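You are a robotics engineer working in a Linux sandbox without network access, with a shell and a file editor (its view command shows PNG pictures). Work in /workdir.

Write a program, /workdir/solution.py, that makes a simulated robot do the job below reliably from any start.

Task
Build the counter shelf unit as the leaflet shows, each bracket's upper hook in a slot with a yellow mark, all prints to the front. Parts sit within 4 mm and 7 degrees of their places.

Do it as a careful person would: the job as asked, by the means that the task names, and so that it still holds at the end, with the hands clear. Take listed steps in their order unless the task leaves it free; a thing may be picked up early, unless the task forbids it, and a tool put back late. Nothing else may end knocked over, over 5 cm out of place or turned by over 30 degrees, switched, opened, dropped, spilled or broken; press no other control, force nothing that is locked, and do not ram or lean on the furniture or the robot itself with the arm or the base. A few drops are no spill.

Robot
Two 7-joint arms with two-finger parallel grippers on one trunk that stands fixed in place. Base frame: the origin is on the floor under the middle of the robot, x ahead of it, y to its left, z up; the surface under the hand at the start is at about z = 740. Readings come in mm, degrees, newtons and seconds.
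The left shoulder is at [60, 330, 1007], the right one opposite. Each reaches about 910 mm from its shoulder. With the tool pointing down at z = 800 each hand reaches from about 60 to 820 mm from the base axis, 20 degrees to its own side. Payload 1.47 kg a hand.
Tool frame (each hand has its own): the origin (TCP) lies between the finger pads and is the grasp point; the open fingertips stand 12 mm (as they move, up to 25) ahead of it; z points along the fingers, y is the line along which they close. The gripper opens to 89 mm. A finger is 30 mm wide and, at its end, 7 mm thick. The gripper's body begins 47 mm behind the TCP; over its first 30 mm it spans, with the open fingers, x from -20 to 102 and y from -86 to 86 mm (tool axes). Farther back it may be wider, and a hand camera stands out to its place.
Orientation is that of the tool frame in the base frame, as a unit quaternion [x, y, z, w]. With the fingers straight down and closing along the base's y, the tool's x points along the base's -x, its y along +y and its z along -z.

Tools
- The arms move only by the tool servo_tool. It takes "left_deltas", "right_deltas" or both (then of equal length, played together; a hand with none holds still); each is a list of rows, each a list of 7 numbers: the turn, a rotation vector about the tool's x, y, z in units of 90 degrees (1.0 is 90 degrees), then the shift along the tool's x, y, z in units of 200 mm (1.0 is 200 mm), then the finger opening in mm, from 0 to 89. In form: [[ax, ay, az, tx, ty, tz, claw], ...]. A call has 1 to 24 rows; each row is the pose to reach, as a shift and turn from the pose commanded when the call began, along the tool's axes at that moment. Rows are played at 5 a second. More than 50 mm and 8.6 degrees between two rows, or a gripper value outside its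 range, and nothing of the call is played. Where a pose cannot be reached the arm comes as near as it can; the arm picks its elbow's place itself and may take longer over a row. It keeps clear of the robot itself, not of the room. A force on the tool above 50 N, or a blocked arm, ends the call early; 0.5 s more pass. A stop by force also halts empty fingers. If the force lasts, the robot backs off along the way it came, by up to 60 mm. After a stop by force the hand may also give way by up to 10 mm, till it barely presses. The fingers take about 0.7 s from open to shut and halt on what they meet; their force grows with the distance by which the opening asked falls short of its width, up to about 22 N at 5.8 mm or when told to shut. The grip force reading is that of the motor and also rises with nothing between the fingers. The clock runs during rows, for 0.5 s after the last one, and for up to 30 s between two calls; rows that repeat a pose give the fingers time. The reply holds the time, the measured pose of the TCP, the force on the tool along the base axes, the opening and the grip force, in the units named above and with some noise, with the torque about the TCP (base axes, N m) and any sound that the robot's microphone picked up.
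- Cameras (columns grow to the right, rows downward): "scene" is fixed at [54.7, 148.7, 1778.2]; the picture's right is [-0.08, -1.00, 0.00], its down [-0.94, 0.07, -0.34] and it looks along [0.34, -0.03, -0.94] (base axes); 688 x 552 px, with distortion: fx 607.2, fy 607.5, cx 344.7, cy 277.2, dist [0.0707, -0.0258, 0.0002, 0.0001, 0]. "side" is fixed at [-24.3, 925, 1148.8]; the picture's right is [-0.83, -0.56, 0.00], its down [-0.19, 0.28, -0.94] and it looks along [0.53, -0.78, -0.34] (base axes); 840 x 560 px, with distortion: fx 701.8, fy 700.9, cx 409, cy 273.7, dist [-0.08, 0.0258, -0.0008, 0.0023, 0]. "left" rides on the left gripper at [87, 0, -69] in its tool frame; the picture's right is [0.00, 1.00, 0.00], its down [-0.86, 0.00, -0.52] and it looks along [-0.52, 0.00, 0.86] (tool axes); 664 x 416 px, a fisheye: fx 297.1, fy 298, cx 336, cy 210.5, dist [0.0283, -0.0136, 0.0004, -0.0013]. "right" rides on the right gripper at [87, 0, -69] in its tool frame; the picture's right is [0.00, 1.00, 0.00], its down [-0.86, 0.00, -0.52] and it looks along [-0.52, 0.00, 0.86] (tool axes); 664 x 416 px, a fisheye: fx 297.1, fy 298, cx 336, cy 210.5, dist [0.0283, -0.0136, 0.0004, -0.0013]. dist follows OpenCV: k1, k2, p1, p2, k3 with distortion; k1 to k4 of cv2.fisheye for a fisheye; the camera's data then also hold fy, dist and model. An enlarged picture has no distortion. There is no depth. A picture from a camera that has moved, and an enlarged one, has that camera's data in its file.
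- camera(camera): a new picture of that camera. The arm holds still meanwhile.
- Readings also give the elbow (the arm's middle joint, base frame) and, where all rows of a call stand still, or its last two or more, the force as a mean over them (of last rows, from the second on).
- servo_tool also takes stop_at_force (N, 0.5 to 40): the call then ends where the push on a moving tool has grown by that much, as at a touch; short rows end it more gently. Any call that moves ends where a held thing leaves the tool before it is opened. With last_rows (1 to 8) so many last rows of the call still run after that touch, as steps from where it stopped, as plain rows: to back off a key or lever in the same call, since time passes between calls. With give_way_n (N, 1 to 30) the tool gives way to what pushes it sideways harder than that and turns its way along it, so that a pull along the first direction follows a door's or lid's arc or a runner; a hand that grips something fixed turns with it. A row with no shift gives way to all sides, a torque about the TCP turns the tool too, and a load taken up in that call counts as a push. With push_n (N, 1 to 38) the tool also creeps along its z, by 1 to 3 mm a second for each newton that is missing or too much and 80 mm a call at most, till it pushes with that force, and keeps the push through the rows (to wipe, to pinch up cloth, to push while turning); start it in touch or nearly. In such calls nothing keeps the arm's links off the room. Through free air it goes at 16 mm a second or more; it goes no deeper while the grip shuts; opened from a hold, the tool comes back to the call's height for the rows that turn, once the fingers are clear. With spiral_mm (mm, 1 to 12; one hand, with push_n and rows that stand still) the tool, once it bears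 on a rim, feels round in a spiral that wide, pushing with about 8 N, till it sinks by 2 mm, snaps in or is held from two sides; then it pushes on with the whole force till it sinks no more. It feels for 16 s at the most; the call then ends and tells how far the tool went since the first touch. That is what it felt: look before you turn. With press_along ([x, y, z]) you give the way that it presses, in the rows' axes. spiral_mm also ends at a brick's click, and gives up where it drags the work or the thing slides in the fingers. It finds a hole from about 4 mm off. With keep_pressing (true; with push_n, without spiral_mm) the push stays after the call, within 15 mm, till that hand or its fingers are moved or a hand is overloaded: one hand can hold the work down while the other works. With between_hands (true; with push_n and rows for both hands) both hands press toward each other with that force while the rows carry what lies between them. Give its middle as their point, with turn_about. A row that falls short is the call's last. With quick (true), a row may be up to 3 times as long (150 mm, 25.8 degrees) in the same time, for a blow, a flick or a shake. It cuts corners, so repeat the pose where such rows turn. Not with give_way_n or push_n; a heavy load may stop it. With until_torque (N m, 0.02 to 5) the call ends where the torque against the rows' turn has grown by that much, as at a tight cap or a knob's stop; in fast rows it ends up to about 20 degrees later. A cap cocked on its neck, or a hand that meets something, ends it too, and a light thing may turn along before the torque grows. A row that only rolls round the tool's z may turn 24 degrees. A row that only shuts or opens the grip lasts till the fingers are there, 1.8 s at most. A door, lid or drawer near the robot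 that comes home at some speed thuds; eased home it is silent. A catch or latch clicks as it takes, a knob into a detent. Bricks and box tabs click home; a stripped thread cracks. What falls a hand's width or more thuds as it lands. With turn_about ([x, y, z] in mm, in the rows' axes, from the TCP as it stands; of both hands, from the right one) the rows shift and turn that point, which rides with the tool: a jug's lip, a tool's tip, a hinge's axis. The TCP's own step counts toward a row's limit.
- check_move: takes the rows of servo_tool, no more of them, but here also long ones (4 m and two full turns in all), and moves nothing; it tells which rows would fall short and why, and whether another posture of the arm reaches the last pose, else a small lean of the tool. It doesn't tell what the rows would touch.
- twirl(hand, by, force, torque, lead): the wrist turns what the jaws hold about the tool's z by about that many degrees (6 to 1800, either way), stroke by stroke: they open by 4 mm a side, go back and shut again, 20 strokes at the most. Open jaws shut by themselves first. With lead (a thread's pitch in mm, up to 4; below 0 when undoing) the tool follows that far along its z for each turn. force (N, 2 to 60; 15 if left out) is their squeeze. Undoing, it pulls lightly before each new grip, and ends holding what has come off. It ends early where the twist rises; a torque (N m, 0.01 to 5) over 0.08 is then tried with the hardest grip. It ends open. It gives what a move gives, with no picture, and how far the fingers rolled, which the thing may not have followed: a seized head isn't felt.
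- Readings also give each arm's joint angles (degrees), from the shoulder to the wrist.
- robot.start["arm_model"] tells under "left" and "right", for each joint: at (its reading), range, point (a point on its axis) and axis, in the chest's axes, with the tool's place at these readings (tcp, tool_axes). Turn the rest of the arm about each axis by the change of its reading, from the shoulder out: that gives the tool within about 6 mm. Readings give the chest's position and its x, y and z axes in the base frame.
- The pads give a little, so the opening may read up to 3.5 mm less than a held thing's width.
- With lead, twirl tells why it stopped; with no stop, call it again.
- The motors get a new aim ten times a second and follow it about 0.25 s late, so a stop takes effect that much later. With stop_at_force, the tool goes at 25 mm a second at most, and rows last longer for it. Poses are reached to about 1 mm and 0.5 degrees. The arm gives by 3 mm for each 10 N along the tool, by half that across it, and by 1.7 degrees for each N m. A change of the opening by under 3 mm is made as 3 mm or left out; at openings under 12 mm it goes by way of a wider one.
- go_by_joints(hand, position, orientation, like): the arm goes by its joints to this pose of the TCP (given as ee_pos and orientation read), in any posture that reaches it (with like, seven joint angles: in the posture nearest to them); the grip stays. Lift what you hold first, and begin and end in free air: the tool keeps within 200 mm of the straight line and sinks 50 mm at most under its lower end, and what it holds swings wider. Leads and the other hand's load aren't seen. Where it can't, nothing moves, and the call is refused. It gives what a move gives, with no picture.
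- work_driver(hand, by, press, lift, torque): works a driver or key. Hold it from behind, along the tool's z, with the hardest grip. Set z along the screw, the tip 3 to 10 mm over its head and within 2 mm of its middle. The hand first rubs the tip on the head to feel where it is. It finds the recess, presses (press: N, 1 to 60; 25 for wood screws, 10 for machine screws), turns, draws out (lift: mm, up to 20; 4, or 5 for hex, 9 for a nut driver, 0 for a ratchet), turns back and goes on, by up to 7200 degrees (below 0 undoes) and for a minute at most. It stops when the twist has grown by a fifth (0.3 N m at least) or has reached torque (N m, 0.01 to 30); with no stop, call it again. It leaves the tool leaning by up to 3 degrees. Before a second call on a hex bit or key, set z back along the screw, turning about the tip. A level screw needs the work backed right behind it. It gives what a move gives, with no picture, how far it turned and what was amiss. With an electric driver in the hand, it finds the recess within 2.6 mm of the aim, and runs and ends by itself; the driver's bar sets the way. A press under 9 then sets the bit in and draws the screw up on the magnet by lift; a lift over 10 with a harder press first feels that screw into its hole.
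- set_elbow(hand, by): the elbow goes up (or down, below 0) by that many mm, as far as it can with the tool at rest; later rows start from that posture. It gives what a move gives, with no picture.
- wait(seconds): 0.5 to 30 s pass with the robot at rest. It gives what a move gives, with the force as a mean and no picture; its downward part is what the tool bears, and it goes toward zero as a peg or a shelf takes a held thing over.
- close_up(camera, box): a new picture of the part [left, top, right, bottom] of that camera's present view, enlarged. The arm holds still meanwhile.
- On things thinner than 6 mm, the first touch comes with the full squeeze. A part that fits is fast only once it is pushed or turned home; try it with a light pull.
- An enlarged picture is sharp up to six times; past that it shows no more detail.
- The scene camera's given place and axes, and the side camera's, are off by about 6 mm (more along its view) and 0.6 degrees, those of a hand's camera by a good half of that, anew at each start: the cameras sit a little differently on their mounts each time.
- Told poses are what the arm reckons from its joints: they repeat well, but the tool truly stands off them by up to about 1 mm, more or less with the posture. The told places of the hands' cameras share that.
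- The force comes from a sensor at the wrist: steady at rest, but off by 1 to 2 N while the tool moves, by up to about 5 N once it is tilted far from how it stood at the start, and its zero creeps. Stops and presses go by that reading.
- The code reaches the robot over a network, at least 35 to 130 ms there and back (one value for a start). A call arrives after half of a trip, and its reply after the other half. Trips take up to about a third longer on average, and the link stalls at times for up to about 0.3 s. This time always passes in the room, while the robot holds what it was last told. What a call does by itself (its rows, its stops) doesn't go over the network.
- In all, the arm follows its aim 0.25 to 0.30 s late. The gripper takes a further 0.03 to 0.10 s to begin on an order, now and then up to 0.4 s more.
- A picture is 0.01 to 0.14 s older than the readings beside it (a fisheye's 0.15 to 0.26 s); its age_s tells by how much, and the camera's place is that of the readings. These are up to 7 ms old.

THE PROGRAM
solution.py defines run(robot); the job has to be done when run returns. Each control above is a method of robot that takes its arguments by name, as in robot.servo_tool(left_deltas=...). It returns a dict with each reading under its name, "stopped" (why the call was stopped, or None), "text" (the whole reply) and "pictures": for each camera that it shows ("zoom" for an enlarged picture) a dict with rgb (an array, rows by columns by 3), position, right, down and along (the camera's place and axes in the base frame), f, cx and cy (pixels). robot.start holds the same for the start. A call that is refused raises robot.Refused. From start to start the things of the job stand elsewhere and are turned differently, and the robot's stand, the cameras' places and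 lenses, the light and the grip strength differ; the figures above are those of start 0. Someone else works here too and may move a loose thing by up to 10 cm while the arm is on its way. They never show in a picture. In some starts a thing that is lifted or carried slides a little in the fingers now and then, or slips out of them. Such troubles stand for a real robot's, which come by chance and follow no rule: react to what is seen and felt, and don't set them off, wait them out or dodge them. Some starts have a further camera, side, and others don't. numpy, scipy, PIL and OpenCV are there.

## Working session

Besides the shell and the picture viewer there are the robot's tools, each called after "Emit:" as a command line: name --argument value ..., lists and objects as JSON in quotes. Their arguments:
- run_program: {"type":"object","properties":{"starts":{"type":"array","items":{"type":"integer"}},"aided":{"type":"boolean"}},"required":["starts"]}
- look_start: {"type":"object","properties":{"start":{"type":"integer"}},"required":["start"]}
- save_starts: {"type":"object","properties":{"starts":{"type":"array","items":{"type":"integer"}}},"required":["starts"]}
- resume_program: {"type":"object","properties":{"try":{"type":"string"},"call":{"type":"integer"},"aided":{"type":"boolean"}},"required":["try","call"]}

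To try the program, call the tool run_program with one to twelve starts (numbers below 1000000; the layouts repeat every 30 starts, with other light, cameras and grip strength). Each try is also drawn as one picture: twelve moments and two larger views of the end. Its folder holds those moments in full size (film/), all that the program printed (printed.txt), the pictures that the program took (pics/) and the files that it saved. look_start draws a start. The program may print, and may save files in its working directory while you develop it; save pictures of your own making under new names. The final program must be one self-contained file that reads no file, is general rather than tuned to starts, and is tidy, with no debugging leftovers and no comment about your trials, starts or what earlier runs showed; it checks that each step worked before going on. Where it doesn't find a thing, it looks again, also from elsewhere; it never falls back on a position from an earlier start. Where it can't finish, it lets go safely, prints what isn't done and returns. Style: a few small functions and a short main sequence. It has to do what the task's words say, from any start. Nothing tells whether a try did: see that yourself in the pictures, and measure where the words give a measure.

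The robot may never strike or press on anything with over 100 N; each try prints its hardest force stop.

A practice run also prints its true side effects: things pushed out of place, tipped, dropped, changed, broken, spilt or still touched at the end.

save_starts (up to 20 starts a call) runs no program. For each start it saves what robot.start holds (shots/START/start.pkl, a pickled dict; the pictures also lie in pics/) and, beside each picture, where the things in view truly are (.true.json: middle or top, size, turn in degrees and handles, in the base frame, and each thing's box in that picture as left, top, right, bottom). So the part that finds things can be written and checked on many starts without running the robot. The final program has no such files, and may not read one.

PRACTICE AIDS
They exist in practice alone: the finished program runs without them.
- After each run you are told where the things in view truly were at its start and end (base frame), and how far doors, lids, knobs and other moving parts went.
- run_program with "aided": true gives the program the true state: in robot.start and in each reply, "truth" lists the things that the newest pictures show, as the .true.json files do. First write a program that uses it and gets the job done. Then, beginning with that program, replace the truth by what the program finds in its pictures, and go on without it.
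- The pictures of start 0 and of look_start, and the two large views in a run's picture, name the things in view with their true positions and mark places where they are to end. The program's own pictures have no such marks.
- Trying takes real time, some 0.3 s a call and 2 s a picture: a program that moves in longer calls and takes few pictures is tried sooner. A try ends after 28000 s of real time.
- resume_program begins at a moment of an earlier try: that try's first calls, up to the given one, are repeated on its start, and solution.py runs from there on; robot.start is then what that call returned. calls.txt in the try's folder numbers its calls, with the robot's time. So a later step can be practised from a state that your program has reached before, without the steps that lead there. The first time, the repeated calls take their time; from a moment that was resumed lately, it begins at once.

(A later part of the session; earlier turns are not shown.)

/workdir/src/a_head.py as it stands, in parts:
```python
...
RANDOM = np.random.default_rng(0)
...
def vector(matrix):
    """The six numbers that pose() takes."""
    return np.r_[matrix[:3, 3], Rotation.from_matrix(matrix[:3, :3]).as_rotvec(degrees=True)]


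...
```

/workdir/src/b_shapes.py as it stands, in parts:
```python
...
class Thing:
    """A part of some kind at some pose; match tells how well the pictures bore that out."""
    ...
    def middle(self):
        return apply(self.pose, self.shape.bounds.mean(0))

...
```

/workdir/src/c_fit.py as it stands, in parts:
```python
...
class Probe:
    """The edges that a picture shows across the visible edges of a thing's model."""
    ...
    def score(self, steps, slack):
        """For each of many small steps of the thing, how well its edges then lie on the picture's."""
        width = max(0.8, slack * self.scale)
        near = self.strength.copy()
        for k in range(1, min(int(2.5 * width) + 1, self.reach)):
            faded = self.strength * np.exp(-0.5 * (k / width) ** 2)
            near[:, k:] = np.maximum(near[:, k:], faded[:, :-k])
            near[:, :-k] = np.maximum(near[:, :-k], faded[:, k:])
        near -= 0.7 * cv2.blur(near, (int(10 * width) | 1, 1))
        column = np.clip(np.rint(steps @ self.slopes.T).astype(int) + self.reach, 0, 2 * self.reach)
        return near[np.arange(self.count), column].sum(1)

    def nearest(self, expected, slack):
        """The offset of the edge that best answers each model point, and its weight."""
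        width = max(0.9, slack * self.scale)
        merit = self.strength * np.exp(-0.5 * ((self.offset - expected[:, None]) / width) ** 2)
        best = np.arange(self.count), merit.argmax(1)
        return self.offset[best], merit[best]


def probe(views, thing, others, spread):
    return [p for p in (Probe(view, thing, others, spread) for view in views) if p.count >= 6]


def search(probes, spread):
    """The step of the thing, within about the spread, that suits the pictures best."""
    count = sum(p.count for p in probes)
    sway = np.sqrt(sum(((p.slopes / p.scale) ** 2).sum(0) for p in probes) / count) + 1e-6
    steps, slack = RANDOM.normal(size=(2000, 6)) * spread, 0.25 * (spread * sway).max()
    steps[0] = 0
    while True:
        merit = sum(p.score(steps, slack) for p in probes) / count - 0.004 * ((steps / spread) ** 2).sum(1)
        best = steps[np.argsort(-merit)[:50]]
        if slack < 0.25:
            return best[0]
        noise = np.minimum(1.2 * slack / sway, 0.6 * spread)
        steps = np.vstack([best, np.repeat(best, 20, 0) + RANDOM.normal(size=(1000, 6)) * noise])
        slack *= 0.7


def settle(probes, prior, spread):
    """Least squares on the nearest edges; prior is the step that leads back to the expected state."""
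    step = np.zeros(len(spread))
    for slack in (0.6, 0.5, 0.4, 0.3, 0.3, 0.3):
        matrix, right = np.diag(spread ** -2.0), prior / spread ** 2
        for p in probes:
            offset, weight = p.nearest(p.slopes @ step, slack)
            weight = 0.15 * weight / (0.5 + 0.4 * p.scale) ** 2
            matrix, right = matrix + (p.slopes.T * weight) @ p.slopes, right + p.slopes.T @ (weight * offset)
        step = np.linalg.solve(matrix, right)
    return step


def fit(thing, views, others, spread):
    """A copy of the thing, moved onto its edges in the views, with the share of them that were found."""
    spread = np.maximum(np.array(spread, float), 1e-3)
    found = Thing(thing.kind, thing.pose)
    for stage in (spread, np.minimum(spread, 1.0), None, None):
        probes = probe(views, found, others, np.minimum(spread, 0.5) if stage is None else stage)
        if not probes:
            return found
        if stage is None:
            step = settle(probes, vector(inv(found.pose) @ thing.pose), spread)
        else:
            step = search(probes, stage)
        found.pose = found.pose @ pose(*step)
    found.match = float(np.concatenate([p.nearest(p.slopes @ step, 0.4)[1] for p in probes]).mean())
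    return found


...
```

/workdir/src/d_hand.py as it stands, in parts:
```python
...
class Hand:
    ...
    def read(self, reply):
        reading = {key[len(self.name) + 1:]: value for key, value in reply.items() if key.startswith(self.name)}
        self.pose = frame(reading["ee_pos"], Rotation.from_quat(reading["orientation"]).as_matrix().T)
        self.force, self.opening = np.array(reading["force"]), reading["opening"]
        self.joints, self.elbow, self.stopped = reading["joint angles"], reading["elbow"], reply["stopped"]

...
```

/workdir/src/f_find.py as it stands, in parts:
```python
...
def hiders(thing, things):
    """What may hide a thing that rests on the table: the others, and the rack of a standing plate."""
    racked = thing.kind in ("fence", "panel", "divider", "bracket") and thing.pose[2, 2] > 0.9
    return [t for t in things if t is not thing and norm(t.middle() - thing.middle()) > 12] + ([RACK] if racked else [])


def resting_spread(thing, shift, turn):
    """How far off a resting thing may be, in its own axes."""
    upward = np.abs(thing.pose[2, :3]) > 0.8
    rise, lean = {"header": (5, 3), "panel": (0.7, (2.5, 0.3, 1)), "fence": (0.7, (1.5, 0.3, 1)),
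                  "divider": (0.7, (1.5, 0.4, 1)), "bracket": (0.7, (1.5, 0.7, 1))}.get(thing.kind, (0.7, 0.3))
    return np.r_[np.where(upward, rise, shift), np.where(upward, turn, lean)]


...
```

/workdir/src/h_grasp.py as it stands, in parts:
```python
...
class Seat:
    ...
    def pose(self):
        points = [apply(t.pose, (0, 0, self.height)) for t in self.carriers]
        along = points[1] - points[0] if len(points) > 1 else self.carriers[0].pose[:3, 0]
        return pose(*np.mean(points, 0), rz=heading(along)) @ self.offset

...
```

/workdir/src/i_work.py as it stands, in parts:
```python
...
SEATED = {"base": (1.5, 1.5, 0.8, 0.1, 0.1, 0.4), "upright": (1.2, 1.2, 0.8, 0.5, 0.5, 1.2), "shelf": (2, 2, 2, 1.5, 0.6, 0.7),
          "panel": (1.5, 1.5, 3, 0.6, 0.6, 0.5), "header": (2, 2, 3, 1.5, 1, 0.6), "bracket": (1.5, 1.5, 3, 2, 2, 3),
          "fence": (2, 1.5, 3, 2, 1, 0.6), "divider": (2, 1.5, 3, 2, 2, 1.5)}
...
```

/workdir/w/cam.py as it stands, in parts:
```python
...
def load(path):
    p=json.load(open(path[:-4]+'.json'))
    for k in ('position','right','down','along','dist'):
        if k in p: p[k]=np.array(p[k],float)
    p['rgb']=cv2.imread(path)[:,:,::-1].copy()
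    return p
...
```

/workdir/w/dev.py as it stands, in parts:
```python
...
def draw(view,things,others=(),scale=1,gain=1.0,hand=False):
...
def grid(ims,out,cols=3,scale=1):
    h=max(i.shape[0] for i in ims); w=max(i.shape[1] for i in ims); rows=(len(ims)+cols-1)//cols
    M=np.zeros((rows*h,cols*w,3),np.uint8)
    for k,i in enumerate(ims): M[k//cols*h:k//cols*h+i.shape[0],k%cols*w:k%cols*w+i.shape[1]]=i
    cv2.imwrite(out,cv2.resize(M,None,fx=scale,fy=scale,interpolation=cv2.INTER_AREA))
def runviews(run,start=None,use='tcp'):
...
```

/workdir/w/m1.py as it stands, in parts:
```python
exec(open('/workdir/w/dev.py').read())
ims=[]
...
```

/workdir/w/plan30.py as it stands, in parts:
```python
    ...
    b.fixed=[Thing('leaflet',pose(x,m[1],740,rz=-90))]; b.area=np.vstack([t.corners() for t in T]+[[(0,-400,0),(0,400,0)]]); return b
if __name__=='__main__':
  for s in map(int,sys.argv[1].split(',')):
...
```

Emit:
run_program --starts '[2,5,12,19]' --aided true

```text
start 2: the program crashed; ended at 215 s after 97 calls; force stops 0; side effects: none; picture: runs/018_start2/film.png
truly, at the start (base frame, mm): shelf base middle [488.0, 205.0, 761.0], turned -92.0 degrees; slotted upright middle [622.0, 0.0, 856.0], turned 4.0 degrees; back panel middle [408.0, -47.0, 794.0], turned -88.0 degrees; slotted upright middle [602.0, 139.0, 856.0], turned -124.0 degrees; back panel middle [463.0, -45.0, 794.0], turned -88.0 degrees; shelf bracket middle [312.0, 299.0, 765.0], turned -94.0 degrees; shelf divider middle [327.0, 330.0, 764.0], turned -4.0 degrees; shelf bracket middle [307.0, 238.0, 765.0], turned -94.0 degrees; shelf divider middle [323.0, 268.0, 764.0], turned -4.0 degrees; metal shelf middle [296.0, 486.0, 757.0], turned -96.0 degrees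; price fence middle [313.0, -50.0, 761.0], turned -88.0 degrees; shelf bracket middle [303.0, 176.0, 765.0], turned -94.0 degrees; shelf divider middle [318.0, 206.0, 764.0], turned -4.0 degrees; shelf bracket middle [299.0, 114.0, 765.0], turned -94.0 degrees; shelf divider middle [314.0, 144.0, 764.0], turned -4.0 degrees; metal shelf middle [427.0, 489.0, 757.0], turned -92.0 degrees
truly, at the end (base frame, mm): shelf base middle [488.0, 205.0, 761.0], turned -92.0 degrees; slotted upright middle [622.0, 0.0, 856.0], turned 4.0 degrees; back panel middle [408.0, -47.0, 794.0], turned -88.0 degrees; slotted upright middle [602.0, 139.0, 856.0], turned -124.0 degrees; back panel middle [463.0, -45.0, 794.0], turned -88.0 degrees; shelf bracket middle [312.0, 299.0, 765.0], turned -94.0 degrees; shelf divider middle [327.0, 330.0, 764.0], turned -4.0 degrees; shelf bracket middle [307.0, 238.0, 765.0], turned -94.0 degrees; shelf divider middle [323.0, 268.0, 764.0], turned -4.0 degrees; metal shelf middle [296.0, 486.0, 757.0], turned -96.0 degrees; price fence middle [313.0, -50.0, 761.0], turned -88.0 degrees; shelf bracket middle [303.0, 176.0, 765.0], turned -94.0 degrees; shelf divider middle [318.0, 206.0, 764.0], turned -4.0 degrees; shelf bracket middle [299.0, 114.0, 765.0], turned -94.0 degrees; shelf divider middle [314.0, 144.0, 764.0], turned -4.0 degrees; metal shelf middle [427.0, 489.0, 757.0], turned -92.0 degrees
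[('she', 0.54), ('she', 0.49), ('pan', 0.63), ('pan', 0.61), ('fen', 0.62), ('fen', 0.6), ('fen', 0.57), ('div', 0.59), ('div', 0.57), ('div', 0.52), ('div', 0.51), ('bra', 0.59), ('bra', 0.55), ('bra', 0.53), ('bra', 0.53), ('hea', 0.64), ('upr', 0.56), ('upr', 0.57), ('bas', 0.58), ('lea', 0.42)] [array([ 0.62, -0.36, -3.13, -0.08, -0.12,  0.22]), array([ 0.58, -2.48,  1.31, -0.18, -0.09, -0.48])]
== bottom fence call 63 t 137.7 cpu 82
  inspect fence [(0.82, -0.28), (0.82, 0.27)]
  fit  fence 0.82 [ 0.   -0.06  0.02 -0.11 -0.   -0.  ] v [18, 19]
 plan left 0.4 [  2.22   0.    44.2  179.83   0.    -7.85] 0
  fit  fence 0.89 [ 0.01 -0.04 -0.01  0.13 -0.    0.03] v [20]
  fit  fence 0.86 [ 0.02  0.11 -0.03 -0.07 -0.   -0.02] v [21]
  gripped 2.9 [ 0.3 -0.2  0.1] [ 0.34 -0.    0.65 -0.   -0.3   0.  ]
   [97] stop: stopped in row 6 (left hand): the held thing left the tool; the commanded pose is now the 
calls 97 sim 215.4 real 285 cpu 84
Traceback (most recent call last):
  File "solution.py", line 1232, in run
    try: _run0(SPY)
         ~~~~~^^^^^
  File "solution.py", line 1192, in run
    fill(bench, seat)
    ~~~~^^^^^^^^^^^^^
  File "solution.py", line 1148, in fill
    take(bench, hand, part, grasp)
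    ~~~~^^^^^^^^^^^^^^^^^^^^^^^^^^
  File "solution.py", line 1079, in take
    raise Trouble(f"the {part.kind} does not come out")
<run_path>.Trouble: the fence does not come out

start 5: the program crashed; ended at 362 s after 211 calls; force stops 0; side effects: su upright0 is still touched; picture: runs/018_start5/film.png
truly, at the start (base frame, mm): shelf base middle [495.0, 172.0, 761.0], turned -88.0 degrees; slotted upright middle [620.0, 187.0, 856.0], turned 33.0 degrees; back panel middle [414.0, -91.0, 794.0], turned -94.0 degrees; slotted upright middle [605.0, 45.0, 856.0], turned -109.0 degrees; back panel middle [469.0, -95.0, 794.0], turned -94.0 degrees; shelf bracket middle [321.0, 252.0, 765.0], turned -85.0 degrees; shelf divider middle [331.0, 285.0, 764.0], turned 5.0 degrees; shelf bracket middle [327.0, 190.0, 765.0], turned -85.0 degrees; shelf divider middle [337.0, 223.0, 764.0], turned 5.0 degrees; metal shelf middle [308.0, 441.0, 757.0], turned -80.0 degrees; price fence middle [319.0, -83.0, 761.0], turned -94.0 degrees; shelf bracket middle [332.0, 129.0, 765.0], turned -85.0 degrees; shelf divider middle [343.0, 161.0, 764.0], turned 5.0 degrees; shelf bracket middle [338.0, 67.0, 765.0], turned -85.0 degrees; shelf divider middle [348.0, 99.0, 764.0], turned 5.0 degrees; metal shelf middle [466.0, 444.0, 757.0], turned -89.0 degrees
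truly, at the end (base frame, mm): shelf base middle [495.0, 172.0, 761.0], turned -88.0 degrees; slotted upright middle [541.0, 278.0, 864.0], turned -89.0 degrees; back panel middle [414.0, -91.0, 794.0], turned -94.0 degrees; slotted upright middle [605.0, 45.0, 856.0], turned -109.0 degrees; back panel middle [469.0, -95.0, 794.0], turned -94.0 degrees; shelf bracket middle [321.0, 252.0, 765.0], turned -85.0 degrees; shelf divider middle [331.0, 285.0, 764.0], turned 5.0 degrees; shelf bracket middle [327.0, 190.0, 765.0], turned -85.0 degrees; shelf divider middle [337.0, 223.0, 764.0], turned 5.0 degrees; metal shelf middle [308.0, 441.0, 757.0], turned -80.0 degrees; price fence middle [319.0, -83.0, 761.0], turned -94.0 degrees; shelf bracket middle [332.0, 129.0, 765.0], turned -85.0 degrees; shelf divider middle [343.0, 161.0, 764.0], turned 5.0 degrees; shelf bracket middle [338.0, 67.0, 765.0], turned -85.0 degrees; shelf divider middle [348.0, 99.0, 764.0], turned 5.0 degrees; metal shelf middle [466.0, 444.0, 757.0], turned -89.0 degrees
, -1.59, -0.16,  0.44, -0.33]), array([-0.82,  2.6 , -3.53, -0.17,  0.34,  0.05])]
== bottom fence call 65 t 142.7 cpu 79
  inspect fence [(0.83, -0.3), (0.79, 0.3)]
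  fit  fence 0.79 [-0.03 -0.06  0.   -0.12  0.    0.  ] v [18, 19]
  inspect fence [(0.76, -0.3), (0.82, 0.3)]
  fit  fence 0.82 [-0.   -0.1  -0.03 -0.2  -0.01  0.  ] v [20, 21]
 plan left 0.3 [  2.22   0.    44.2  179.83   0.    -7.85] 0
  fit  fence 0.91 [ 0.42  0.25 -0.03  0.03 -0.    0.08] v [22]
  fit  fence 0.88 [ 0.03 -0.03 -0.03  0.07 -0.    0.  ] v [23]
  gripped 2.7 [ 0.1  0.2 -0.1] [ 0.09  0.    0.07  0.   -0.11 -0.  ]
  fit  base 0.68 [ 0.53  0.21 -0.09 -0.04  0.05  0.05] v [24, 25]
  fit held fence 0.77 [-0.02  0.12  1.09 -0.12  0.01  0.1 ] v [26]
   [140] stop: stopped in row 8 (left hand): the force on the tool changed by as much as was asked; the c
  felt [ 0.  0. -3.] at [ 0.72 -0.59  3.5 ] [0.2 0.  0.1]
  fit  fence 0.71 [-0.12 -0.83 -0.22  0.6   0.21 -0.02] v [27, 28]
  seated [ 0.6  -1.42  3.28  0.83  0.18 -0.01]
== left upright call 149 t 289.9 cpu 84
  inspect upright [(0.69, 0.3), (0.32, 0.15), (0.64, -0.3), (0.32, -0.15)]
  fit  upright 0.70 [-0.01  0.09  0.    0.03  0.    0.  ] v [29, 30]
 plan left 0.0 [  0.     0.   218.84 180.     0.     0.  ] 0
  fit  upright 0.70 [ 0.06 -0.67 -0.2  -0.22  0.14  0.12] v [31]
  fit  upright 0.71 [-0.08 -0.01 -0.14 -0.01  0.03  0.08] v [32]
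  gripped 20.0 [ 0.5 -0.2 -0.1] [ 0.16  0.   -0.2  -0.    0.03  0.  ]
  fit  base 0.72 [-0.7  -0.64 -0.1  -0.02  0.01 -0.02] v [33, 34]
  fit held upright 0.60 [ 0.13 -0.13  0.23 -0.08  0.55 -0.08] v [35]
   [211] stop: stopped in row 10 (left hand): the force on the tool changed by as much as was asked; the 
  felt [ 0.  0. -3.] at [-0.95  1.48  5.04] [ 0.8  0.1 -0.7]
calls 211 sim 361.7 real 406 cpu 87
Traceback (most recent call last):
  File "solution.py", line 1232, in run
    try: _run0(SPY)
         ~~~~~^^^^^
  File "solution.py", line 1192, in run
    fill(bench, seat)
    ~~~~^^^^^^^^^^^^^
  File "solution.py", line 1149, in fill
    seat.part = put(bench, hand, seat, grasp, turn)
                ~~~^^^^^^^^^^^^^^^^^^^^^^^^^^^^^^^^
  File "solution.py", line 1127, in put
    raise Trouble(f"the {seat.name} does not go in")
<run_path>.Trouble: the left upright does not go in

start 12: the program crashed; ended at 248 s after 124 calls; force stops 0; side effects: su fence1 is still touched; picture: runs/018_start12/film.png
truly, at the start (base frame, mm): shelf base middle [497.0, 120.0, 761.0], turned -90.0 degrees; slotted upright middle [621.0, 96.0, 856.0], turned -64.0 degrees; back panel middle [409.0, -151.0, 794.0], turned -87.0 degrees; slotted upright middle [647.0, -87.0, 856.0], turned -7.0 degrees; back panel middle [464.0, -148.0, 794.0], turned -87.0 degrees; shelf bracket middle [331.0, 184.0, 765.0], turned -89.0 degrees; shelf divider middle [344.0, 216.0, 764.0], turned 1.0 degrees; shelf bracket middle [333.0, 122.0, 765.0], turned -89.0 degrees; shelf divider middle [345.0, 154.0, 764.0], turned 1.0 degrees; metal shelf middle [312.0, 371.0, 757.0], turned -93.0 degrees; price fence middle [314.0, -156.0, 761.0], turned -87.0 degrees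; shelf bracket middle [334.0, 60.0, 765.0], turned -89.0 degrees; shelf divider middle [346.0, 92.0, 764.0], turned 1.0 degrees; shelf bracket middle [335.0, -2.0, 765.0], turned -89.0 degrees; shelf divider middle [348.0, 30.0, 764.0], turned 1.0 degrees; metal shelf middle [459.0, 400.0, 757.0], turned -98.0 degrees
truly, at the end (base frame, mm): shelf base middle [497.0, 120.0, 761.0], turned -90.0 degrees; slotted upright middle [621.0, 96.0, 856.0], turned -64.0 degrees; back panel middle [409.0, -151.0, 794.0], turned -87.0 degrees; slotted upright middle [647.0, -87.0, 856.0], turned -7.0 degrees; back panel middle [464.0, -148.0, 794.0], turned -87.0 degrees; shelf bracket middle [331.0, 184.0, 765.0], turned -89.0 degrees; shelf divider middle [344.0, 216.0, 764.0], turned 1.0 degrees; shelf bracket middle [333.0, 122.0, 765.0], turned -89.0 degrees; shelf divider middle [345.0, 154.0, 764.0], turned 1.0 degrees; metal shelf middle [312.0, 371.0, 757.0], turned -93.0 degrees; price fence middle [441.0, 117.0, 787.0], turned -90.0 degrees; shelf bracket middle [334.0, 60.0, 765.0], turned -89.0 degrees; shelf divider middle [346.0, 92.0, 764.0], turned 1.0 degrees; shelf bracket middle [335.0, -2.0, 765.0], turned -89.0 degrees; shelf divider middle [348.0, 30.0, 764.0], turned 1.0 degrees; metal shelf middle [459.0, 400.0, 757.0], turned -98.0 degrees
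[('she', 0.51), ('she', 0.52), ('pan', 0.68), ('pan', 0.66), ('fen', 0.7), ('fen', 0.66), ('fen', 0.67), ('div', 0.55), ('div', 0.52), ('div', 0.54), ('div', 0.54), ('bra', 0.54), ('bra', 0.53), ('bra', 0.53), ('bra', 0.51), ('hea', 0.59), ('upr', 0.61), ('upr', 0.61), ('bas', 0.59), ('lea', 0.47)] [array([-1.67,  1.67,  0.56, -0.4 ,  0.2 ,  0.16]), array([-0.85,  0.8 , -7.03, -0.22,  0.1 , -0.01])]
== bottom fence call 64 t 141.3 cpu 79
  inspect fence [(0.85, -0.3), (0.79, 0.3)]
  fit  fence 0.80 [-0.09 -0.02  0.   -0.03 -0.01 -0.  ] v [18, 19]
 plan left 0.2 [  0.     0.    42.99 180.     0.     0.  ] 0
  fit  fence 0.88 [-0.37  0.55 -0.01 -0.07 -0.   -0.  ] v [20]
  fit  fence 0.85 [-0.07  0.03  0.01  0.09  0.    0.  ] v [21]
  gripped 2.7 [ 0.2  0.2 -0.4] [-0.33 -0.   -0.73 -0.    0.12 -0.  ]
  fit  base 0.67 [ 0.19 -0.07  0.65 -0.04  0.06  0.06] v [22, 23]
  fit held fence 0.78 [ 0.1   0.09 -0.09 -0.05 -0.02  0.07] v [24]
   [124] stop: stopped in row 10 (left hand): the force on the tool changed by as much as was asked; the 
  felt [ 0.  0. -3.] at [-0.8   0.07 12.06] [0.2 1.3 0.5]
calls 124 sim 248.1 real 313 cpu 82
Traceback (most recent call last):
  File "solution.py", line 1232, in run
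    try: _run0(SPY)
         ~~~~~^^^^^
  File "solution.py", line 1192, in run
    fill(bench, seat)
    ~~~~^^^^^^^^^^^^^
  File "solution.py", line 1149, in fill
    seat.part = put(bench, hand, seat, grasp, turn)
                ~~~^^^^^^^^^^^^^^^^^^^^^^^^^^^^^^^^
  File "solution.py", line 1127, in put
    raise Trouble(f"the {seat.name} does not go in")
<run_path>.Trouble: the bottom fence does not go in

start 19: the program crashed; ended at 441 s after 268 calls; force stops 0; side effects: su upright0 is still touched; picture: runs/018_start19/film.png
truly, at the start (base frame, mm): shelf base middle [525.0, 108.0, 761.0], turned -82.0 degrees; slotted upright middle [622.0, -103.0, 856.0], turned 127.0 degrees; back panel middle [407.0, -153.0, 794.0], turned -88.0 degrees; slotted upright middle [642.0, 31.0, 856.0], turned -5.0 degrees; back panel middle [462.0, -151.0, 794.0], turned -88.0 degrees; shelf bracket middle [303.0, 221.0, 765.0], turned -91.0 degrees; shelf divider middle [316.0, 253.0, 764.0], turned -1.0 degrees; shelf bracket middle [301.0, 159.0, 765.0], turned -91.0 degrees; shelf divider middle [315.0, 191.0, 764.0], turned -1.0 degrees; metal shelf middle [304.0, 405.0, 757.0], turned -86.0 degrees; price fence middle [312.0, -156.0, 761.0], turned -88.0 degrees; shelf bracket middle [300.0, 97.0, 765.0], turned -91.0 degrees; shelf divider middle [313.0, 129.0, 764.0], turned -1.0 degrees; shelf bracket middle [298.0, 35.0, 765.0], turned -91.0 degrees; shelf divider middle [312.0, 67.0, 764.0], turned -1.0 degrees; metal shelf middle [464.0, 377.0, 757.0], turned -93.0 degrees
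truly, at the end (base frame, mm): shelf base middle [525.0, 108.0, 761.0], turned -82.0 degrees; slotted upright middle [587.0, 9.0, 864.0], turned -82.0 degrees; back panel middle [407.0, -153.0, 794.0], turned -88.0 degrees; slotted upright middle [559.0, 218.0, 864.0], turned -82.0 degrees; back panel middle [462.0, -151.0, 794.0], turned -88.0 degrees; shelf bracket middle [303.0, 221.0, 765.0], turned -91.0 degrees; shelf divider middle [316.0, 253.0, 764.0], turned -1.0 degrees; shelf bracket middle [301.0, 159.0, 765.0], turned -91.0 degrees; shelf divider middle [315.0, 191.0, 764.0], turned -1.0 degrees; metal shelf middle [304.0, 405.0, 757.0], turned -86.0 degrees; price fence middle [469.0, 100.0, 778.0], turned -82.0 degrees; shelf bracket middle [300.0, 97.0, 765.0], turned -91.0 degrees; shelf divider middle [313.0, 129.0, 764.0], turned -1.0 degrees; shelf bracket middle [298.0, 35.0, 765.0], turned -91.0 degrees; shelf divider middle [312.0, 67.0, 764.0], turned -1.0 degrees; metal shelf middle [464.0, 377.0, 757.0], turned -93.0 degrees
3.] at [ 0.49 -0.31  3.75] [-0.2  0.1 -0.1]
  fit  fence 0.72 [-0.73  0.26 -0.06 -0.39  0.11  0.07] v [25, 26]
  seated [-0.24 -0.05  3.69 -0.3   0.02  0.04]
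== left upright call 132 t 266.4 cpu 80
  inspect upright [(0.68, 0.3), (0.36, 0.15), (0.62, -0.3), (0.36, -0.15)]
  fit  upright 0.68 [ 0.   -0.03 -0.06 -0.01 -0.   -0.02] v [27, 28]
 plan left 0.5 [ -4.31   0.   221.07 179.32  -0.    15.69] 0
  fit  upright 0.69 [ 0.07 -1.18  0.13 -0.15 -0.    0.94] v [29]
  fit  upright 0.71 [-0.23  0.12  0.08  0.01 -0.04  0.31] v [30]
  gripped 20.0 [-0.2  0.   0.1] [ 0.02 -0.    1.3   0.   -0.03 -0.  ]
  fit  base 0.70 [-1.2  -0.23  0.63  0.    0.02  0.03] v [31, 32]
  fit held upright 0.68 [-0.05  0.21  0.01 -0.01 -0.11  0.12] v [33]
   [193] stop: stopped in row 9 (left hand): the force on the tool changed by as much as was asked; the c
  felt [ 0.  0. -3.] at [-0.52  1.79  3.33] [-0.1 -0.4  0.1]
  fit  upright 0.76 [ 0.09 -1.94 -0.17 -0.26  0.03 -0.05] v [34, 35]
  seated [-0.42 -0.15  3.15 -0.11  0.13  0.17]
== right upright call 202 t 351.7 cpu 84
  inspect upright [(0.7, 0.3), (0.26, 0.0), (0.65, -0.3), (0.32, 0.0)]
  fit  upright 0.70 [-0.01  0.04 -0.04  0.01  0.   -0.01] v [36, 37]
 plan right 0.7 [  4.31   0.   221.07 179.32   0.   -15.69] 0
  fit  upright 0.72 [-2.01 -0.98  0.23  0.02 -0.16 -0.34] v [38]
  fit  upright 0.70 [ 0.14 -0.05  0.05 -0.03 -0.01  0.03] v [39]
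  gripped 20.0 [ 0.3 -0.2  0.5] [-0.5  -0.   -0.28  0.    0.04  0.  ]
  fit  base 0.71 [ 1.42  1.17 -0.83  0.    0.03  0.12] v [40, 41]
  fit held upright 0.60 [0.4  0.05 0.47 0.02 0.28 0.04] v [42]
   [268] stop: stopped in row 10 (right hand): the force on the tool changed by as much as was asked; the
  felt [ 0.  0. -3.] at [-2.    1.22  4.74] [0.8 0.2 0.8]
calls 268 sim 440.9 real 467 cpu 86
Traceback (most recent call last):
  File "solution.py", line 1232, in run
    try: _run0(SPY)
         ~~~~~^^^^^
  File "solution.py", line 1192, in run
    fill(bench, seat)
    ~~~~^^^^^^^^^^^^^
  File "solution.py", line 1149, in fill
    seat.part = put(bench, hand, seat, grasp, turn)
                ~~~^^^^^^^^^^^^^^^^^^^^^^^^^^^^^^^^
  File "solution.py", line 1127, in put
    raise Trouble(f"the {seat.name} does not go in")
<run_path>.Trouble: the right upright does not go in
```

```bash
cd /workdir; cat > w/vf.py <<'EOF'
"""vf.py run start fitidx,fitidx.. [scale] : draws fits"""
exec(open('/workdir/w/dev.py').read())
def loadrun(run,s):
    V,H=runviews(run,s); d=glob.glob(f'/workdir/runs/{run:03d}_start{s}')[0]
    for v in V: H[v.log['hand']].mount=v.log['mount']
    return V,pickle.load(open(d+'/fits.pkl','rb'))
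def show(V,F,idx,out='pics/vf.png',cols=3,scale=.8,which='after'):
    ims=[]
    for k in idx:
        f=F[k]; t=Thing(f['kind'],f[which]); o=[] if f['tag']=='held' else hiders(t,[Thing(*x) for x in f['things']])
        for i in f['views']:
            v=V[i]; bl=v.blocks
            if f['tag']=='held': v.blocks=bl[:1]
            im=draw(v,[t],o,gain=1.5); v.blocks=bl
            cv2.putText(im,'%d v%d %s %.2f'%(k,i,f['kind'],f['match']),(5,18),0,.6,(0,255,255),2); ims.append(im)
    grid(ims,out,cols,scale)
if __name__=='__main__':
    V,F=loadrun(int(sys.argv[1]),int(sys.argv[2]))
    if len(sys.argv)<4:
        for k,f in enumerate(F): print(k,f['seat'],f['tag'],f['kind'],'%.2f'%f['match'],f['views'])
    else: show(V,F,[int(k) for k in sys.argv[3].split(',')],scale=float(sys.argv[4]) if len(sys.argv)>4 else .8)
EOF
python3 w/vf.py 18 12; python3 w/vf.py 18 12 0,2,3,4
```

```text
0 bottom fence  fence 0.80 [18, 19]
1 bottom fence  fence 0.88 [20]
2 bottom fence  fence 0.85 [21]
3 bottom fence  base 0.67 [22, 23]
4 bottom fence held fence 0.78 [24]
```

View /workdir/pics/vf.png

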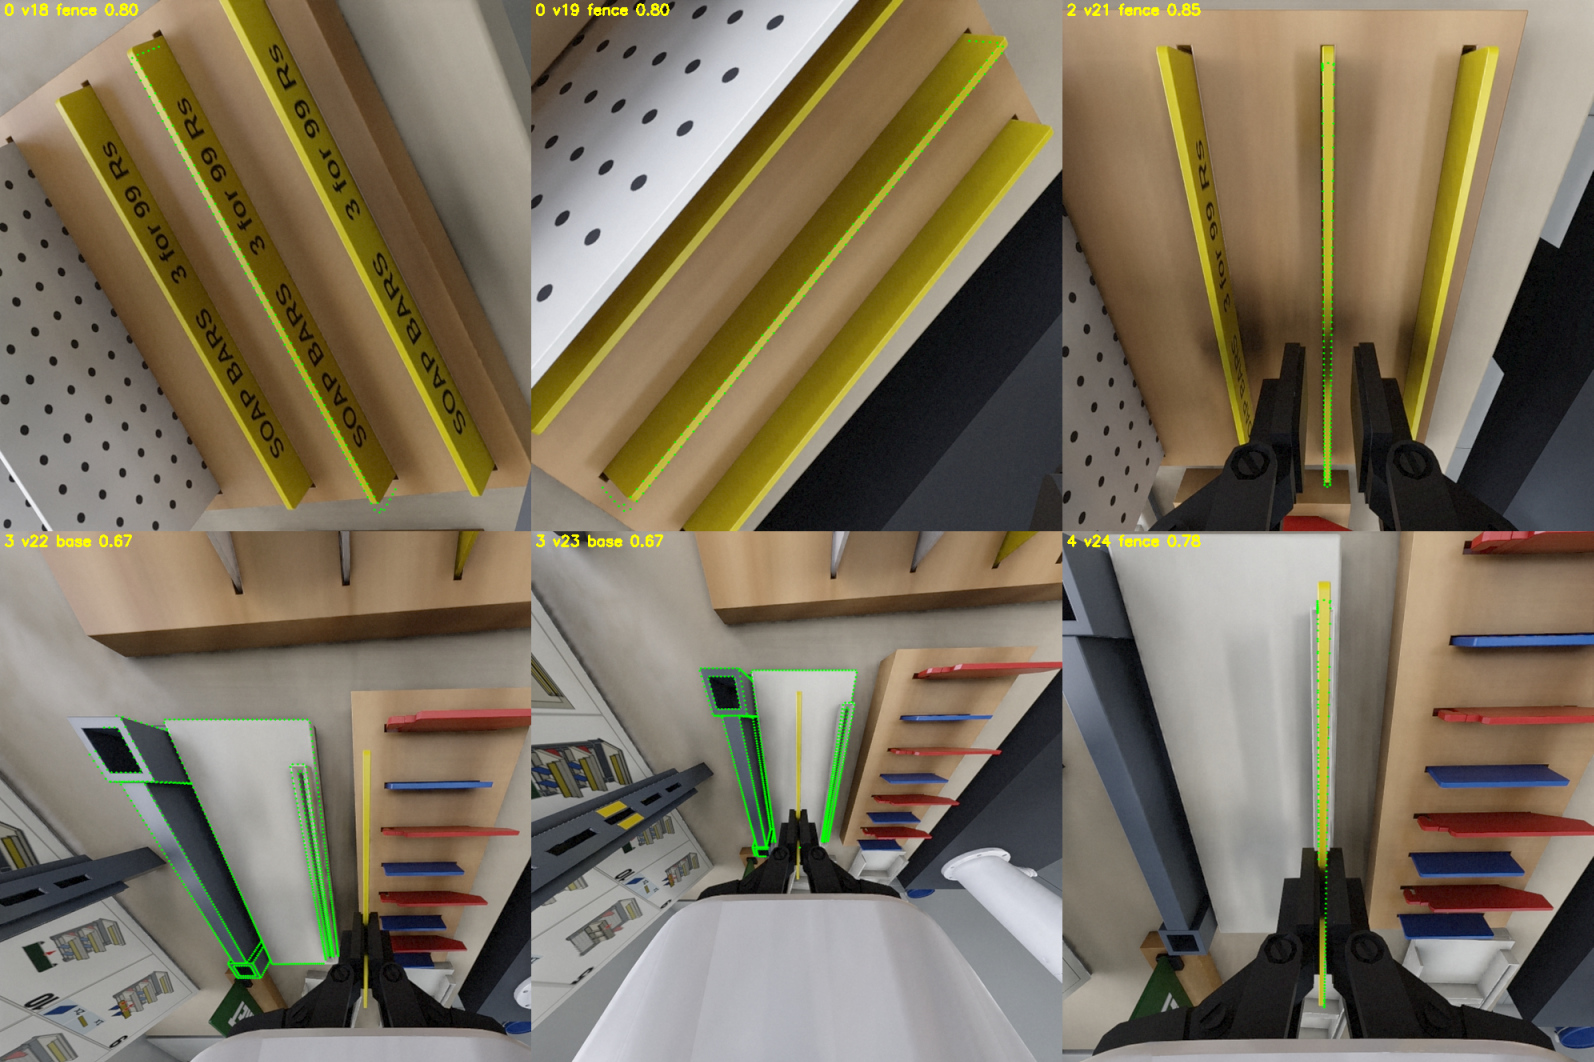

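```bash
cd /workdir; cp src/c_fit.py /tmp/c_fit_old.py; python3 - <<'EOF'
def sub(f,a,b):
    s=open(f).read(); assert a in s,(f,a); open(f,'w').write(s.replace(a,b))
f='src/c_fit.py'
sub(f,'return near[np.arange(self.count), column].sum(1)','return near[np.arange(self.count), column] @ self.share')
sub(f,'''def probe(views, thing, others, spread):
    return [p for p in (Probe(view, thing, others, spread) for view in views) if p.count >= 6]
''','''def weigh(probes, spread):
    """Share out the say among the model points: more to those that few others can stand in for."""
    slopes = np.vstack([p.slopes / p.scale for p in probes]) * spread
    leverage = (slopes @ inv(slopes.T @ slopes + 2 * np.eye(6)) * slopes).sum(1)
    shares = np.minimum(leverage, 0.2) + 2 / len(leverage)
    for p, share in zip(probes, np.split(shares / shares.sum(), np.cumsum([p.count for p in probes]))):
        p.share = share
''')
sub(f,'''    count = sum(p.count for p in probes)
    sway = np.sqrt(sum(((p.slopes / p.scale) ** 2).sum(0) for p in probes) / count) + 1e-6
''','''    sway = np.sqrt(sum(p.share @ (p.slopes / p.scale) ** 2 for p in probes)) + 1e-6
''')
sub(f,'for p in probes) / count - 0.004','for p in probes) - 0.004')
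sub(f,'''        probes = probe(views, found, others, np.minimum(spread, 0.5) if stage is None else stage)
        if not probes:
            return found
''','''        probes = [Probe(view, found, others, np.minimum(spread, 0.5) if stage is None else stage) for view in views]
        probes = [p for p in probes if p.count >= 6]
        if not probes:
            return found
        weigh(probes, spread)
''')
sub(f,'float(np.concatenate([p.nearest(p.slopes @ step, 0.4)[1] for p in probes]).mean())','float(sum(p.nearest(p.slopes @ step, 0.4)[1] @ p.share for p in probes))')
EOF
cat > w/t1.py <<'EOF'
__name__='x'
exec(open('/workdir/w/vf.py').read())
if len(sys.argv)>3: exec(open('/tmp/c_fit_old.py').read())
rng=np.random.default_rng(1)
run=int(sys.argv[1])
for s in map(int,sys.argv[2].split(',')):
    V,F=loadrun(run,s)
    for k,f in enumerate(F):
        t=Thing(f['kind'],f['after']); o=[] if f['tag']=='held' else hiders(t,[Thing(*x) for x in f['things']])
        vs=[V[i] for i in f['views']]
        if f['tag']=='held': vs[0].blocks=vs[0].blocks[:1]; sp=np.array((1.5,.2,4,.3,1,.3))
        elif f['kind']=='base' or norm(t.middle()[:2]-[x for x in f['things'] if x[0]=='base'][0][1][:2,3])<125 and t.pose[2,3]>745.5 and len(vs)>1: sp=np.array(SEATED[t.kind])
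        else: sp=resting_spread(t,3,1)
        R=[fit(Thing(t.kind,t.pose@pose(*(rng.normal(size=6)*sp*.8))),vs,o,sp) for _ in range(8)]
        D=np.array([vector(inv(t.pose)@r.pose) for r in R])
        print(s,k,f['tag'][:1],t.kind[:3],len(vs),'m%.2f'%np.mean([r.match for r in R]),np.median(D,0).round(1),'sd',D.std(0).round(1))
EOF
python3 w/t1.py 18 12,19 > pics/p1.txt & python3 w/t1.py 18 12,19 old > pics/p2.txt; wait; cat pics/p1.txt; echo; cut -d' ' -f1-6 pics/p2.txt | paste - <(sed 's/.*sd//' pics/p2.txt)
```

```text
12 0  fen 2 m0.75 [ 2.1 -0.1  0.  -0.3  0.   0. ] sd [2.9 0.5 0.  0.9 0.  0. ]
12 1  fen 1 m0.85 [ 1.3  0.   0.  -0.   0.1 -0. ] sd [1.9 0.3 0.5 0.6 0.2 0. ]
12 2  fen 1 m0.82 [-0.2  0.2 -0.4  0.4 -0.1  0. ] sd [2.3 0.3 0.5 0.6 0.3 0. ]
12 3  bas 2 m0.68 [-0.  -0.   0.  -0.   0.1  0. ] sd [0.  0.  0.1 0.1 0.  0. ]
12 4 h fen 1 m0.71 [-0.  -0.  -0.8  0.  -0.5  0. ] sd [0.9 0.1 2.4 0.3 0.6 0.1]
19 0  fen 2 m0.76 [-0.2  0.2 -0.   0.4 -0.  -0. ] sd [0.6 0.7 0.  1.4 0.1 0. ]
19 1  fen 1 m0.82 [-0.8 -0.2 -0.2 -0.3 -0.   0. ] sd [2.4 0.4 0.3 0.8 0.2 0. ]
19 2  fen 1 m0.76 [-0.1  0.2  0.   0.4  0.1  0. ] sd [1.5 0.5 0.6 1.1 0.2 0. ]
19 3  bas 2 m0.70 [-0.   0.  -0.   0.   0.1  0. ] sd [0.  0.  0.1 0.  0.1 0. ]
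19 4 h fen 1 m0.69 [ 0.7  0.   0.  -0.1  0.5 -0. ] sd [1.1 0.1 1.  0.2 0.6 0.1]
19 5  fen 2 m0.69 [-0.1  0.1  0.1  0.1  0.1  0. ] sd [0.8 0.6 0.1 1.2 0.1 0.1]
19 6  upr 2 m0.65 [-0.2  0.3 -0.1  0.1  0.1  0. ] sd [0.1 0.2 0.4 0.1 0.1 0.1]
19 7  upr 1 m0.69 [-0.2 -0.1 -0.1 -0.   0.   0. ] sd [0.6 0.1 0.7 0.  0.1 0.4]
19 8  upr 1 m0.70 [ 0.   0.  -0.  -0.   0.  -0.1] sd [1.  0.1 0.4 0.  0.2 0.3]
19 9  bas 2 m0.67 [-0.1  0.1 -0.1  0.  -0.   0.1] sd [1.5 0.3 0.3 0.1 0.1 0.2]
19 10 h upr 1 m0.67 [ 0.1  0.1 -0.1  0.  -0.1 -0. ] sd [0.5 0.1 0.2 0.  0.2 0.2]
19 11  upr 2 m0.74 [ 0.  -0.1 -0.  -0.   0.  -0.1] sd [0.1 0.1 0.1 0.  0.  0.1]
19 12  upr 2 m0.67 [ 0.  -0.2 -0.  -0.  -0.   0.1] sd [0.2 0.6 0.5 0.2 0.1 0.1]
19 13  upr 1 m0.69 [ 1.3 -0.  -0.5  0.   0.1 -0.2] sd [0.9 0.1 0.3 0.  0.2 0.7]
19 14  upr 1 m0.70 [ 0.6  0.  -0.6 -0.   0.2 -0.2] sd [0.6 0.1 0.4 0.  0.2 0.4]
19 15  bas 2 m0.71 [-0.1 -0.1 -0.5 -0.   0.   0. ] sd [0.1 0.1 0.3 0.  0.1 0.1]
19 16 h upr 1 m0.56 [-0.1  0.  -1.  -0.   0.1 -0.2] sd [1.1 0.1 0.7 0.  0.3 0.2]

12 0  fen 2 m0.80	 [2.6 0.5 0.  0.9 0.  0. ]
12 1  fen 1 m0.89	 [1.4 0.3 0.5 0.6 0.2 0. ]
12 2  fen 1 m0.85	 [2.3 0.3 0.5 0.6 0.3 0. ]
12 3  bas 2 m0.66	 [0.  0.  0.1 0.1 0.  0. ]
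12 4 h fen 1 m0.75	 [0.8 0.1 2.4 0.3 0.6 0.1]
19 0  fen 2 m0.81	 [1.2 0.7 0.  1.4 0.1 0. ]
19 1  fen 1 m0.88	 [2.4 0.4 0.3 0.8 0.2 0. ]
19 2  fen 1 m0.83	 [2.  0.5 0.6 1.  0.2 0. ]
19 3  bas 2 m0.68	 [0.  0.  0.1 0.  0.1 0. ]
19 4 h fen 1 m0.75	 [1.1 0.1 1.  0.2 0.6 0.1]
19 5  fen 2 m0.69	 [1.7 0.6 0.1 1.2 0.2 0.1]
19 6  upr 2 m0.68	 [0.1 0.3 0.1 0.1 0.  0.2]
19 7  upr 1 m0.68	 [0.5 0.1 0.7 0.  0.1 0.4]
19 8  upr 1 m0.70	 [1.  0.1 0.4 0.  0.2 0.3]
19 9  bas 2 m0.66	 [1.5 0.3 0.3 0.1 0.1 0.2]
19 10 h upr 1 m0.69	 [0.5 0.1 0.2 0.  0.2 0.2]
19 11  upr 2 m0.76	 [0.1 0.1 0.1 0.  0.  0.1]
19 12  upr 2 m0.69	 [0.3 0.6 0.5 0.2 0.1 0.1]
19 13  upr 1 m0.72	 [0.8 0.1 0.4 0.  0.2 0.6]
19 14  upr 1 m0.71	 [0.2 0.1 0.5 0.  0.2 0.4]
19 15  bas 2 m0.71	 [0.1 0.1 0.3 0.  0.1 0.1]
19 16 h upr 1 m0.58	 [1.  0.1 1.8 0.  0.4 0.2]
```

```bash
cd /workdir; cat > w/t2.py <<'EOF'
__name__='x'
exec(open('/workdir/w/vf.py').read())
for s,k,sp in ((12,0,None),(12,2,None),(19,9,SEATED['base'])):
    V,F=loadrun(18,s); f=F[k]
    t=Thing(f['kind'],f['after']); o=hiders(t,[Thing(*x) for x in f['things']]); vs=[V[i] for i in f['views']]
    sp=resting_spread(t,3,1) if sp is None else np.array(sp)
    P=[Probe(v,t,o,sp) for v in vs]; weigh(P,sp)
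    for p in P:
        e=np.abs(p.slopes[:,0]/p.scale)>.3; print('n',p.count,'ends',e.sum(),'share',p.share[e].sum().round(2),'scale',p.scale.round(1),'reach',p.reach)
    st=np.zeros((25,6)); st[:,0]=np.linspace(-6,6,25)
    for slack in(.7,.25): print(sum(p.score(st,slack) for p in P).round(2))
    print(search(P,sp))
EOF
python3 w/t2.py
```

```text
n 138 ends 12 share 0.1 scale 3.5 reach 26
n 138 ends 12 share 0.1 scale 4.0 reach 29
[0.46 0.46 0.46 0.46 0.46 0.46 0.46 0.45 0.44 0.44 0.44 0.44 0.43 0.43 0.44 0.45 0.47 0.5  0.53 0.54 0.5  0.47 0.46 0.45 0.44]
[0.57 0.58 0.58 0.57 0.57 0.57 0.57 0.57 0.57 0.57 0.57 0.57 0.57 0.56 0.57 0.58 0.56 0.56 0.61 0.62 0.57 0.55 0.57 0.57 0.57]
[ 1.64 -0.41 -0.02 -0.79 -0.03  0.04]
n 142 ends 4 share 0.12 scale 3.1 reach 39
[0.5  0.5  0.51 0.51 0.51 0.5  0.5  0.5  0.5  0.52 0.53 0.53 0.52 0.51 0.51 0.51 0.52 0.5  0.51 0.54 0.54 0.51 0.5  0.49 0.47]
[0.54 0.55 0.54 0.54 0.55 0.54 0.55 0.53 0.54 0.58 0.61 0.61 0.6  0.57 0.57 0.56 0.54 0.52 0.54 0.59 0.6  0.54 0.55 0.53 0.52]
[0. 0. 0. 0. 0. 0.]
n 216 ends 88 share 0.2 scale 5.6 reach 20
n 216 ends 111 share 0.26 scale 5.6 reach 20
[0.24 0.24 0.24 0.24 0.24 0.25 0.26 0.26 0.27 0.29 0.36 0.45 0.5  0.44 0.37 0.3  0.27 0.25 0.25 0.24 0.23 0.23 0.23 0.23 0.23]
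[0.2  0.2  0.2  0.2  0.2  0.2  0.21 0.21 0.19 0.19 0.19 0.26 0.36 0.25 0.19 0.19 0.2  0.2  0.2  0.2  0.2  0.2  0.2  0.2  0.2 ]
[ 0.    0.11  0.86 -0.02  0.05  0.07]
```

```bash
cd /workdir; python3 - <<'EOF'
s=open('src/c_fit.py').read()
a=s.index('def search('); b=s.index('def settle(')
s=s[:a]+'''def search(probes, spread):
    """The step of the thing, within about the spread, that suits the pictures best."""
    slopes = np.vstack([p.slopes * spread / p.scale * np.sqrt(p.share)[:, None] for p in probes])
    _, sway, axes = np.linalg.svd(slopes, full_matrices=False)
    steps, slack = RANDOM.normal(size=(2000, 6)), max(0.25 * sway[0], 0.8)
    steps[0] = 0
    while True:
        merit = sum(p.score(steps @ axes * spread, slack) for p in probes) - 0.004 * (steps ** 2).sum(1)
        best = steps[np.argsort(-merit)[:50]]
        if slack < 0.2:
            return best[0] @ axes * spread
        noise = np.where(RANDOM.random((1000, 6)) < 0.1, 1.2, np.minimum(0.7 * slack / (sway + 1e-6), 0.3))
        steps = np.vstack([best, np.repeat(best, 20, 0) + RANDOM.normal(size=(1000, 6)) * noise])
        slack *= 0.75


'''+s[b:]
s=s.replace('for stage in (spread, np.minimum(spread, 1.0), None, None):','for stage in (spread, np.minimum(spread, 1.0), None, None)[int(spread.max() < 2.1):]:' if 0 else 'for stage in (spread, np.minimum(spread, 1.0), None, None):')
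open('src/c_fit.py','w').write(s)
EOF
time (python3 w/t1.py 18 12,5 > pics/p1.txt & python3 w/t1.py 18 19 > pics/p2.txt; wait); cat pics/p1.txt pics/p2.txt
```

```text
12 0  fen 2 m0.78 [ 2.9 -0.1  0.  -0.2  0.  -0. ] sd [3.3 0.5 0.  0.9 0.  0. ]
12 1  fen 1 m0.85 [ 1.4  0.   0.  -0.   0.1 -0. ] sd [1.9 0.3 0.5 0.6 0.2 0. ]
12 2  fen 1 m0.82 [-0.3  0.2 -0.4  0.4 -0.1  0. ] sd [2.1 0.3 0.5 0.6 0.3 0. ]
12 3  bas 2 m0.68 [-0.1 -0.   0.  -0.   0.1  0. ] sd [0.  0.  0.1 0.1 0.  0. ]
12 4 h fen 1 m0.71 [ 0.  -0.  -0.8  0.  -0.5  0. ] sd [0.9 0.1 2.5 0.3 0.6 0.1]
5 0  fen 2 m0.79 [ 1.3  0.2 -0.   0.3 -0.  -0. ] sd [0.1 0.7 0.  1.4 0.1 0. ]
5 1  fen 2 m0.79 [-0.  -0.3 -0.  -0.6 -0.   0. ] sd [0.1 0.4 0.  0.8 0.1 0. ]
5 2  fen 1 m0.86 [0.  0.2 0.  0.4 0.1 0. ] sd [1.3 0.6 0.6 1.1 0.2 0. ]
5 3  fen 1 m0.85 [ 0.5  0.3 -0.1  0.7  0.1 -0. ] sd [1.7 0.3 0.5 0.6 0.2 0. ]
5 4  bas 2 m0.69 [-0.  -0.  -0.  -0.1  0.1  0. ] sd [0. 0. 0. 0. 0. 0.]
5 5 h fen 1 m0.65 [ 0.2  0.1  0.7 -0.1  0.2 -0. ] sd [1.1 0.1 2.6 0.2 1.  0.1]
5 6  fen 2 m0.69 [-0.   0.5  0.   1.   0.   0. ] sd [0.  0.6 0.  1.2 0.1 0.1]
5 7  upr 2 m0.68 [-0.1  0.1 -0.1  0.1  0.  -0.2] sd [0.1 0.1 0.1 0.  0.  0.3]
5 8  upr 1 m0.68 [-0.2 -0.  -0.2 -0.   0.   0. ] sd [1.2 0.1 0.5 0.  0.3 0.3]
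5 9  upr 1 m0.70 [-0.3 -0.  -0.6 -0.   0.   0.1] sd [0.6 0.1 0.4 0.  0.2 0.4]
5 10  bas 2 m0.73 [ 0.  -0.1 -0.   0.  -0.  -0.1] sd [0.1 0.1 0.3 0.  0.1 0.1]
5 11 h upr 1 m0.59 [-0.1 -0.1 -0.7 -0.  -0.7 -0.3] sd [1.  0.2 0.6 0.1 0.3 0.3]
19 0  fen 2 m0.75 [-1.2 -0.1  0.  -0.3  0.   0. ] sd [3.2 0.5 0.  0.9 0.  0. ]
19 1  fen 1 m0.81 [ 0.1 -0.1  0.  -0.2  0.1 -0. ] sd [1.2 0.3 0.5 0.7 0.2 0. ]
19 2  fen 1 m0.79 [-0.6  0.1 -0.4  0.3 -0.1  0. ] sd [2.1 0.3 0.5 0.5 0.3 0. ]
19 3  bas 2 m0.70 [-0.  -0.  -0.  -0.   0.1  0. ] sd [0.  0.  0.1 0.1 0.  0. ]
19 4 h fen 1 m0.70 [ 0.  -0.  -0.3 -0.  -0.5  0. ] sd [0.8 0.1 2.1 0.3 0.5 0.1]
19 5  fen 2 m0.70 [-0.   0.2 -0.   0.4  0.  -0. ] sd [0.1 0.5 0.8 1.9 0.1 0. ]
19 6  upr 2 m0.66 [ 0.  -0.1 -0.  -0.  -0.  -0. ] sd [0.2 0.3 0.1 0.1 0.1 0.1]
19 7  upr 1 m0.70 [-0.1 -0.1  0.1 -0.   0.1  0.4] sd [0.3 0.1 0.5 0.  0.1 0.2]
19 8  upr 1 m0.72 [-0.3  0.1 -0.   0.   0.1 -0.1] sd [0.4 0.1 0.5 0.  0.2 0.2]
19 9  bas 2 m0.70 [ 0.   0.   0.2 -0.   0.1  0. ] sd [0.  0.2 0.1 0.1 0.1 0.1]
19 10 h upr 1 m0.66 [-0.2  0.2  0.3  0.1  0.1  0.1] sd [0.8 0.1 0.4 0.  0.3 0.2]
19 11  upr 2 m0.75 [-0.  -0.1 -0.  -0.   0.   0.1] sd [0.  0.1 0.1 0.  0.  0.1]
19 12  upr 2 m0.69 [-0.1  0.1 -0.   0.   0.  -0.2] sd [0.1 0.1 0.1 0.  0.  0.2]
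19 13  upr 1 m0.71 [ 1.2  0.1 -0.5  0.   0.2 -0.3] sd [1.4 0.1 0.4 0.  0.3 0.4]
19 14  upr 1 m0.70 [ 0.5  0.  -1.  -0.   0.2  0. ] sd [0.8 0.1 0.4 0.  0.2 0.5]
19 15  bas 2 m0.71 [-0.   0.1 -0.4  0.  -0.  -0.1] sd [0.1 0.1 0.3 0.  0.1 0.1]
19 16 h upr 1 m0.57 [-0.1  0.  -1.4  0.  -0.  -0.2] sd [0.9 0.2 0.4 0.1 0.4 0.3]
real	0m43.387s
user	1m25.169s
sys	0m0.568s
```

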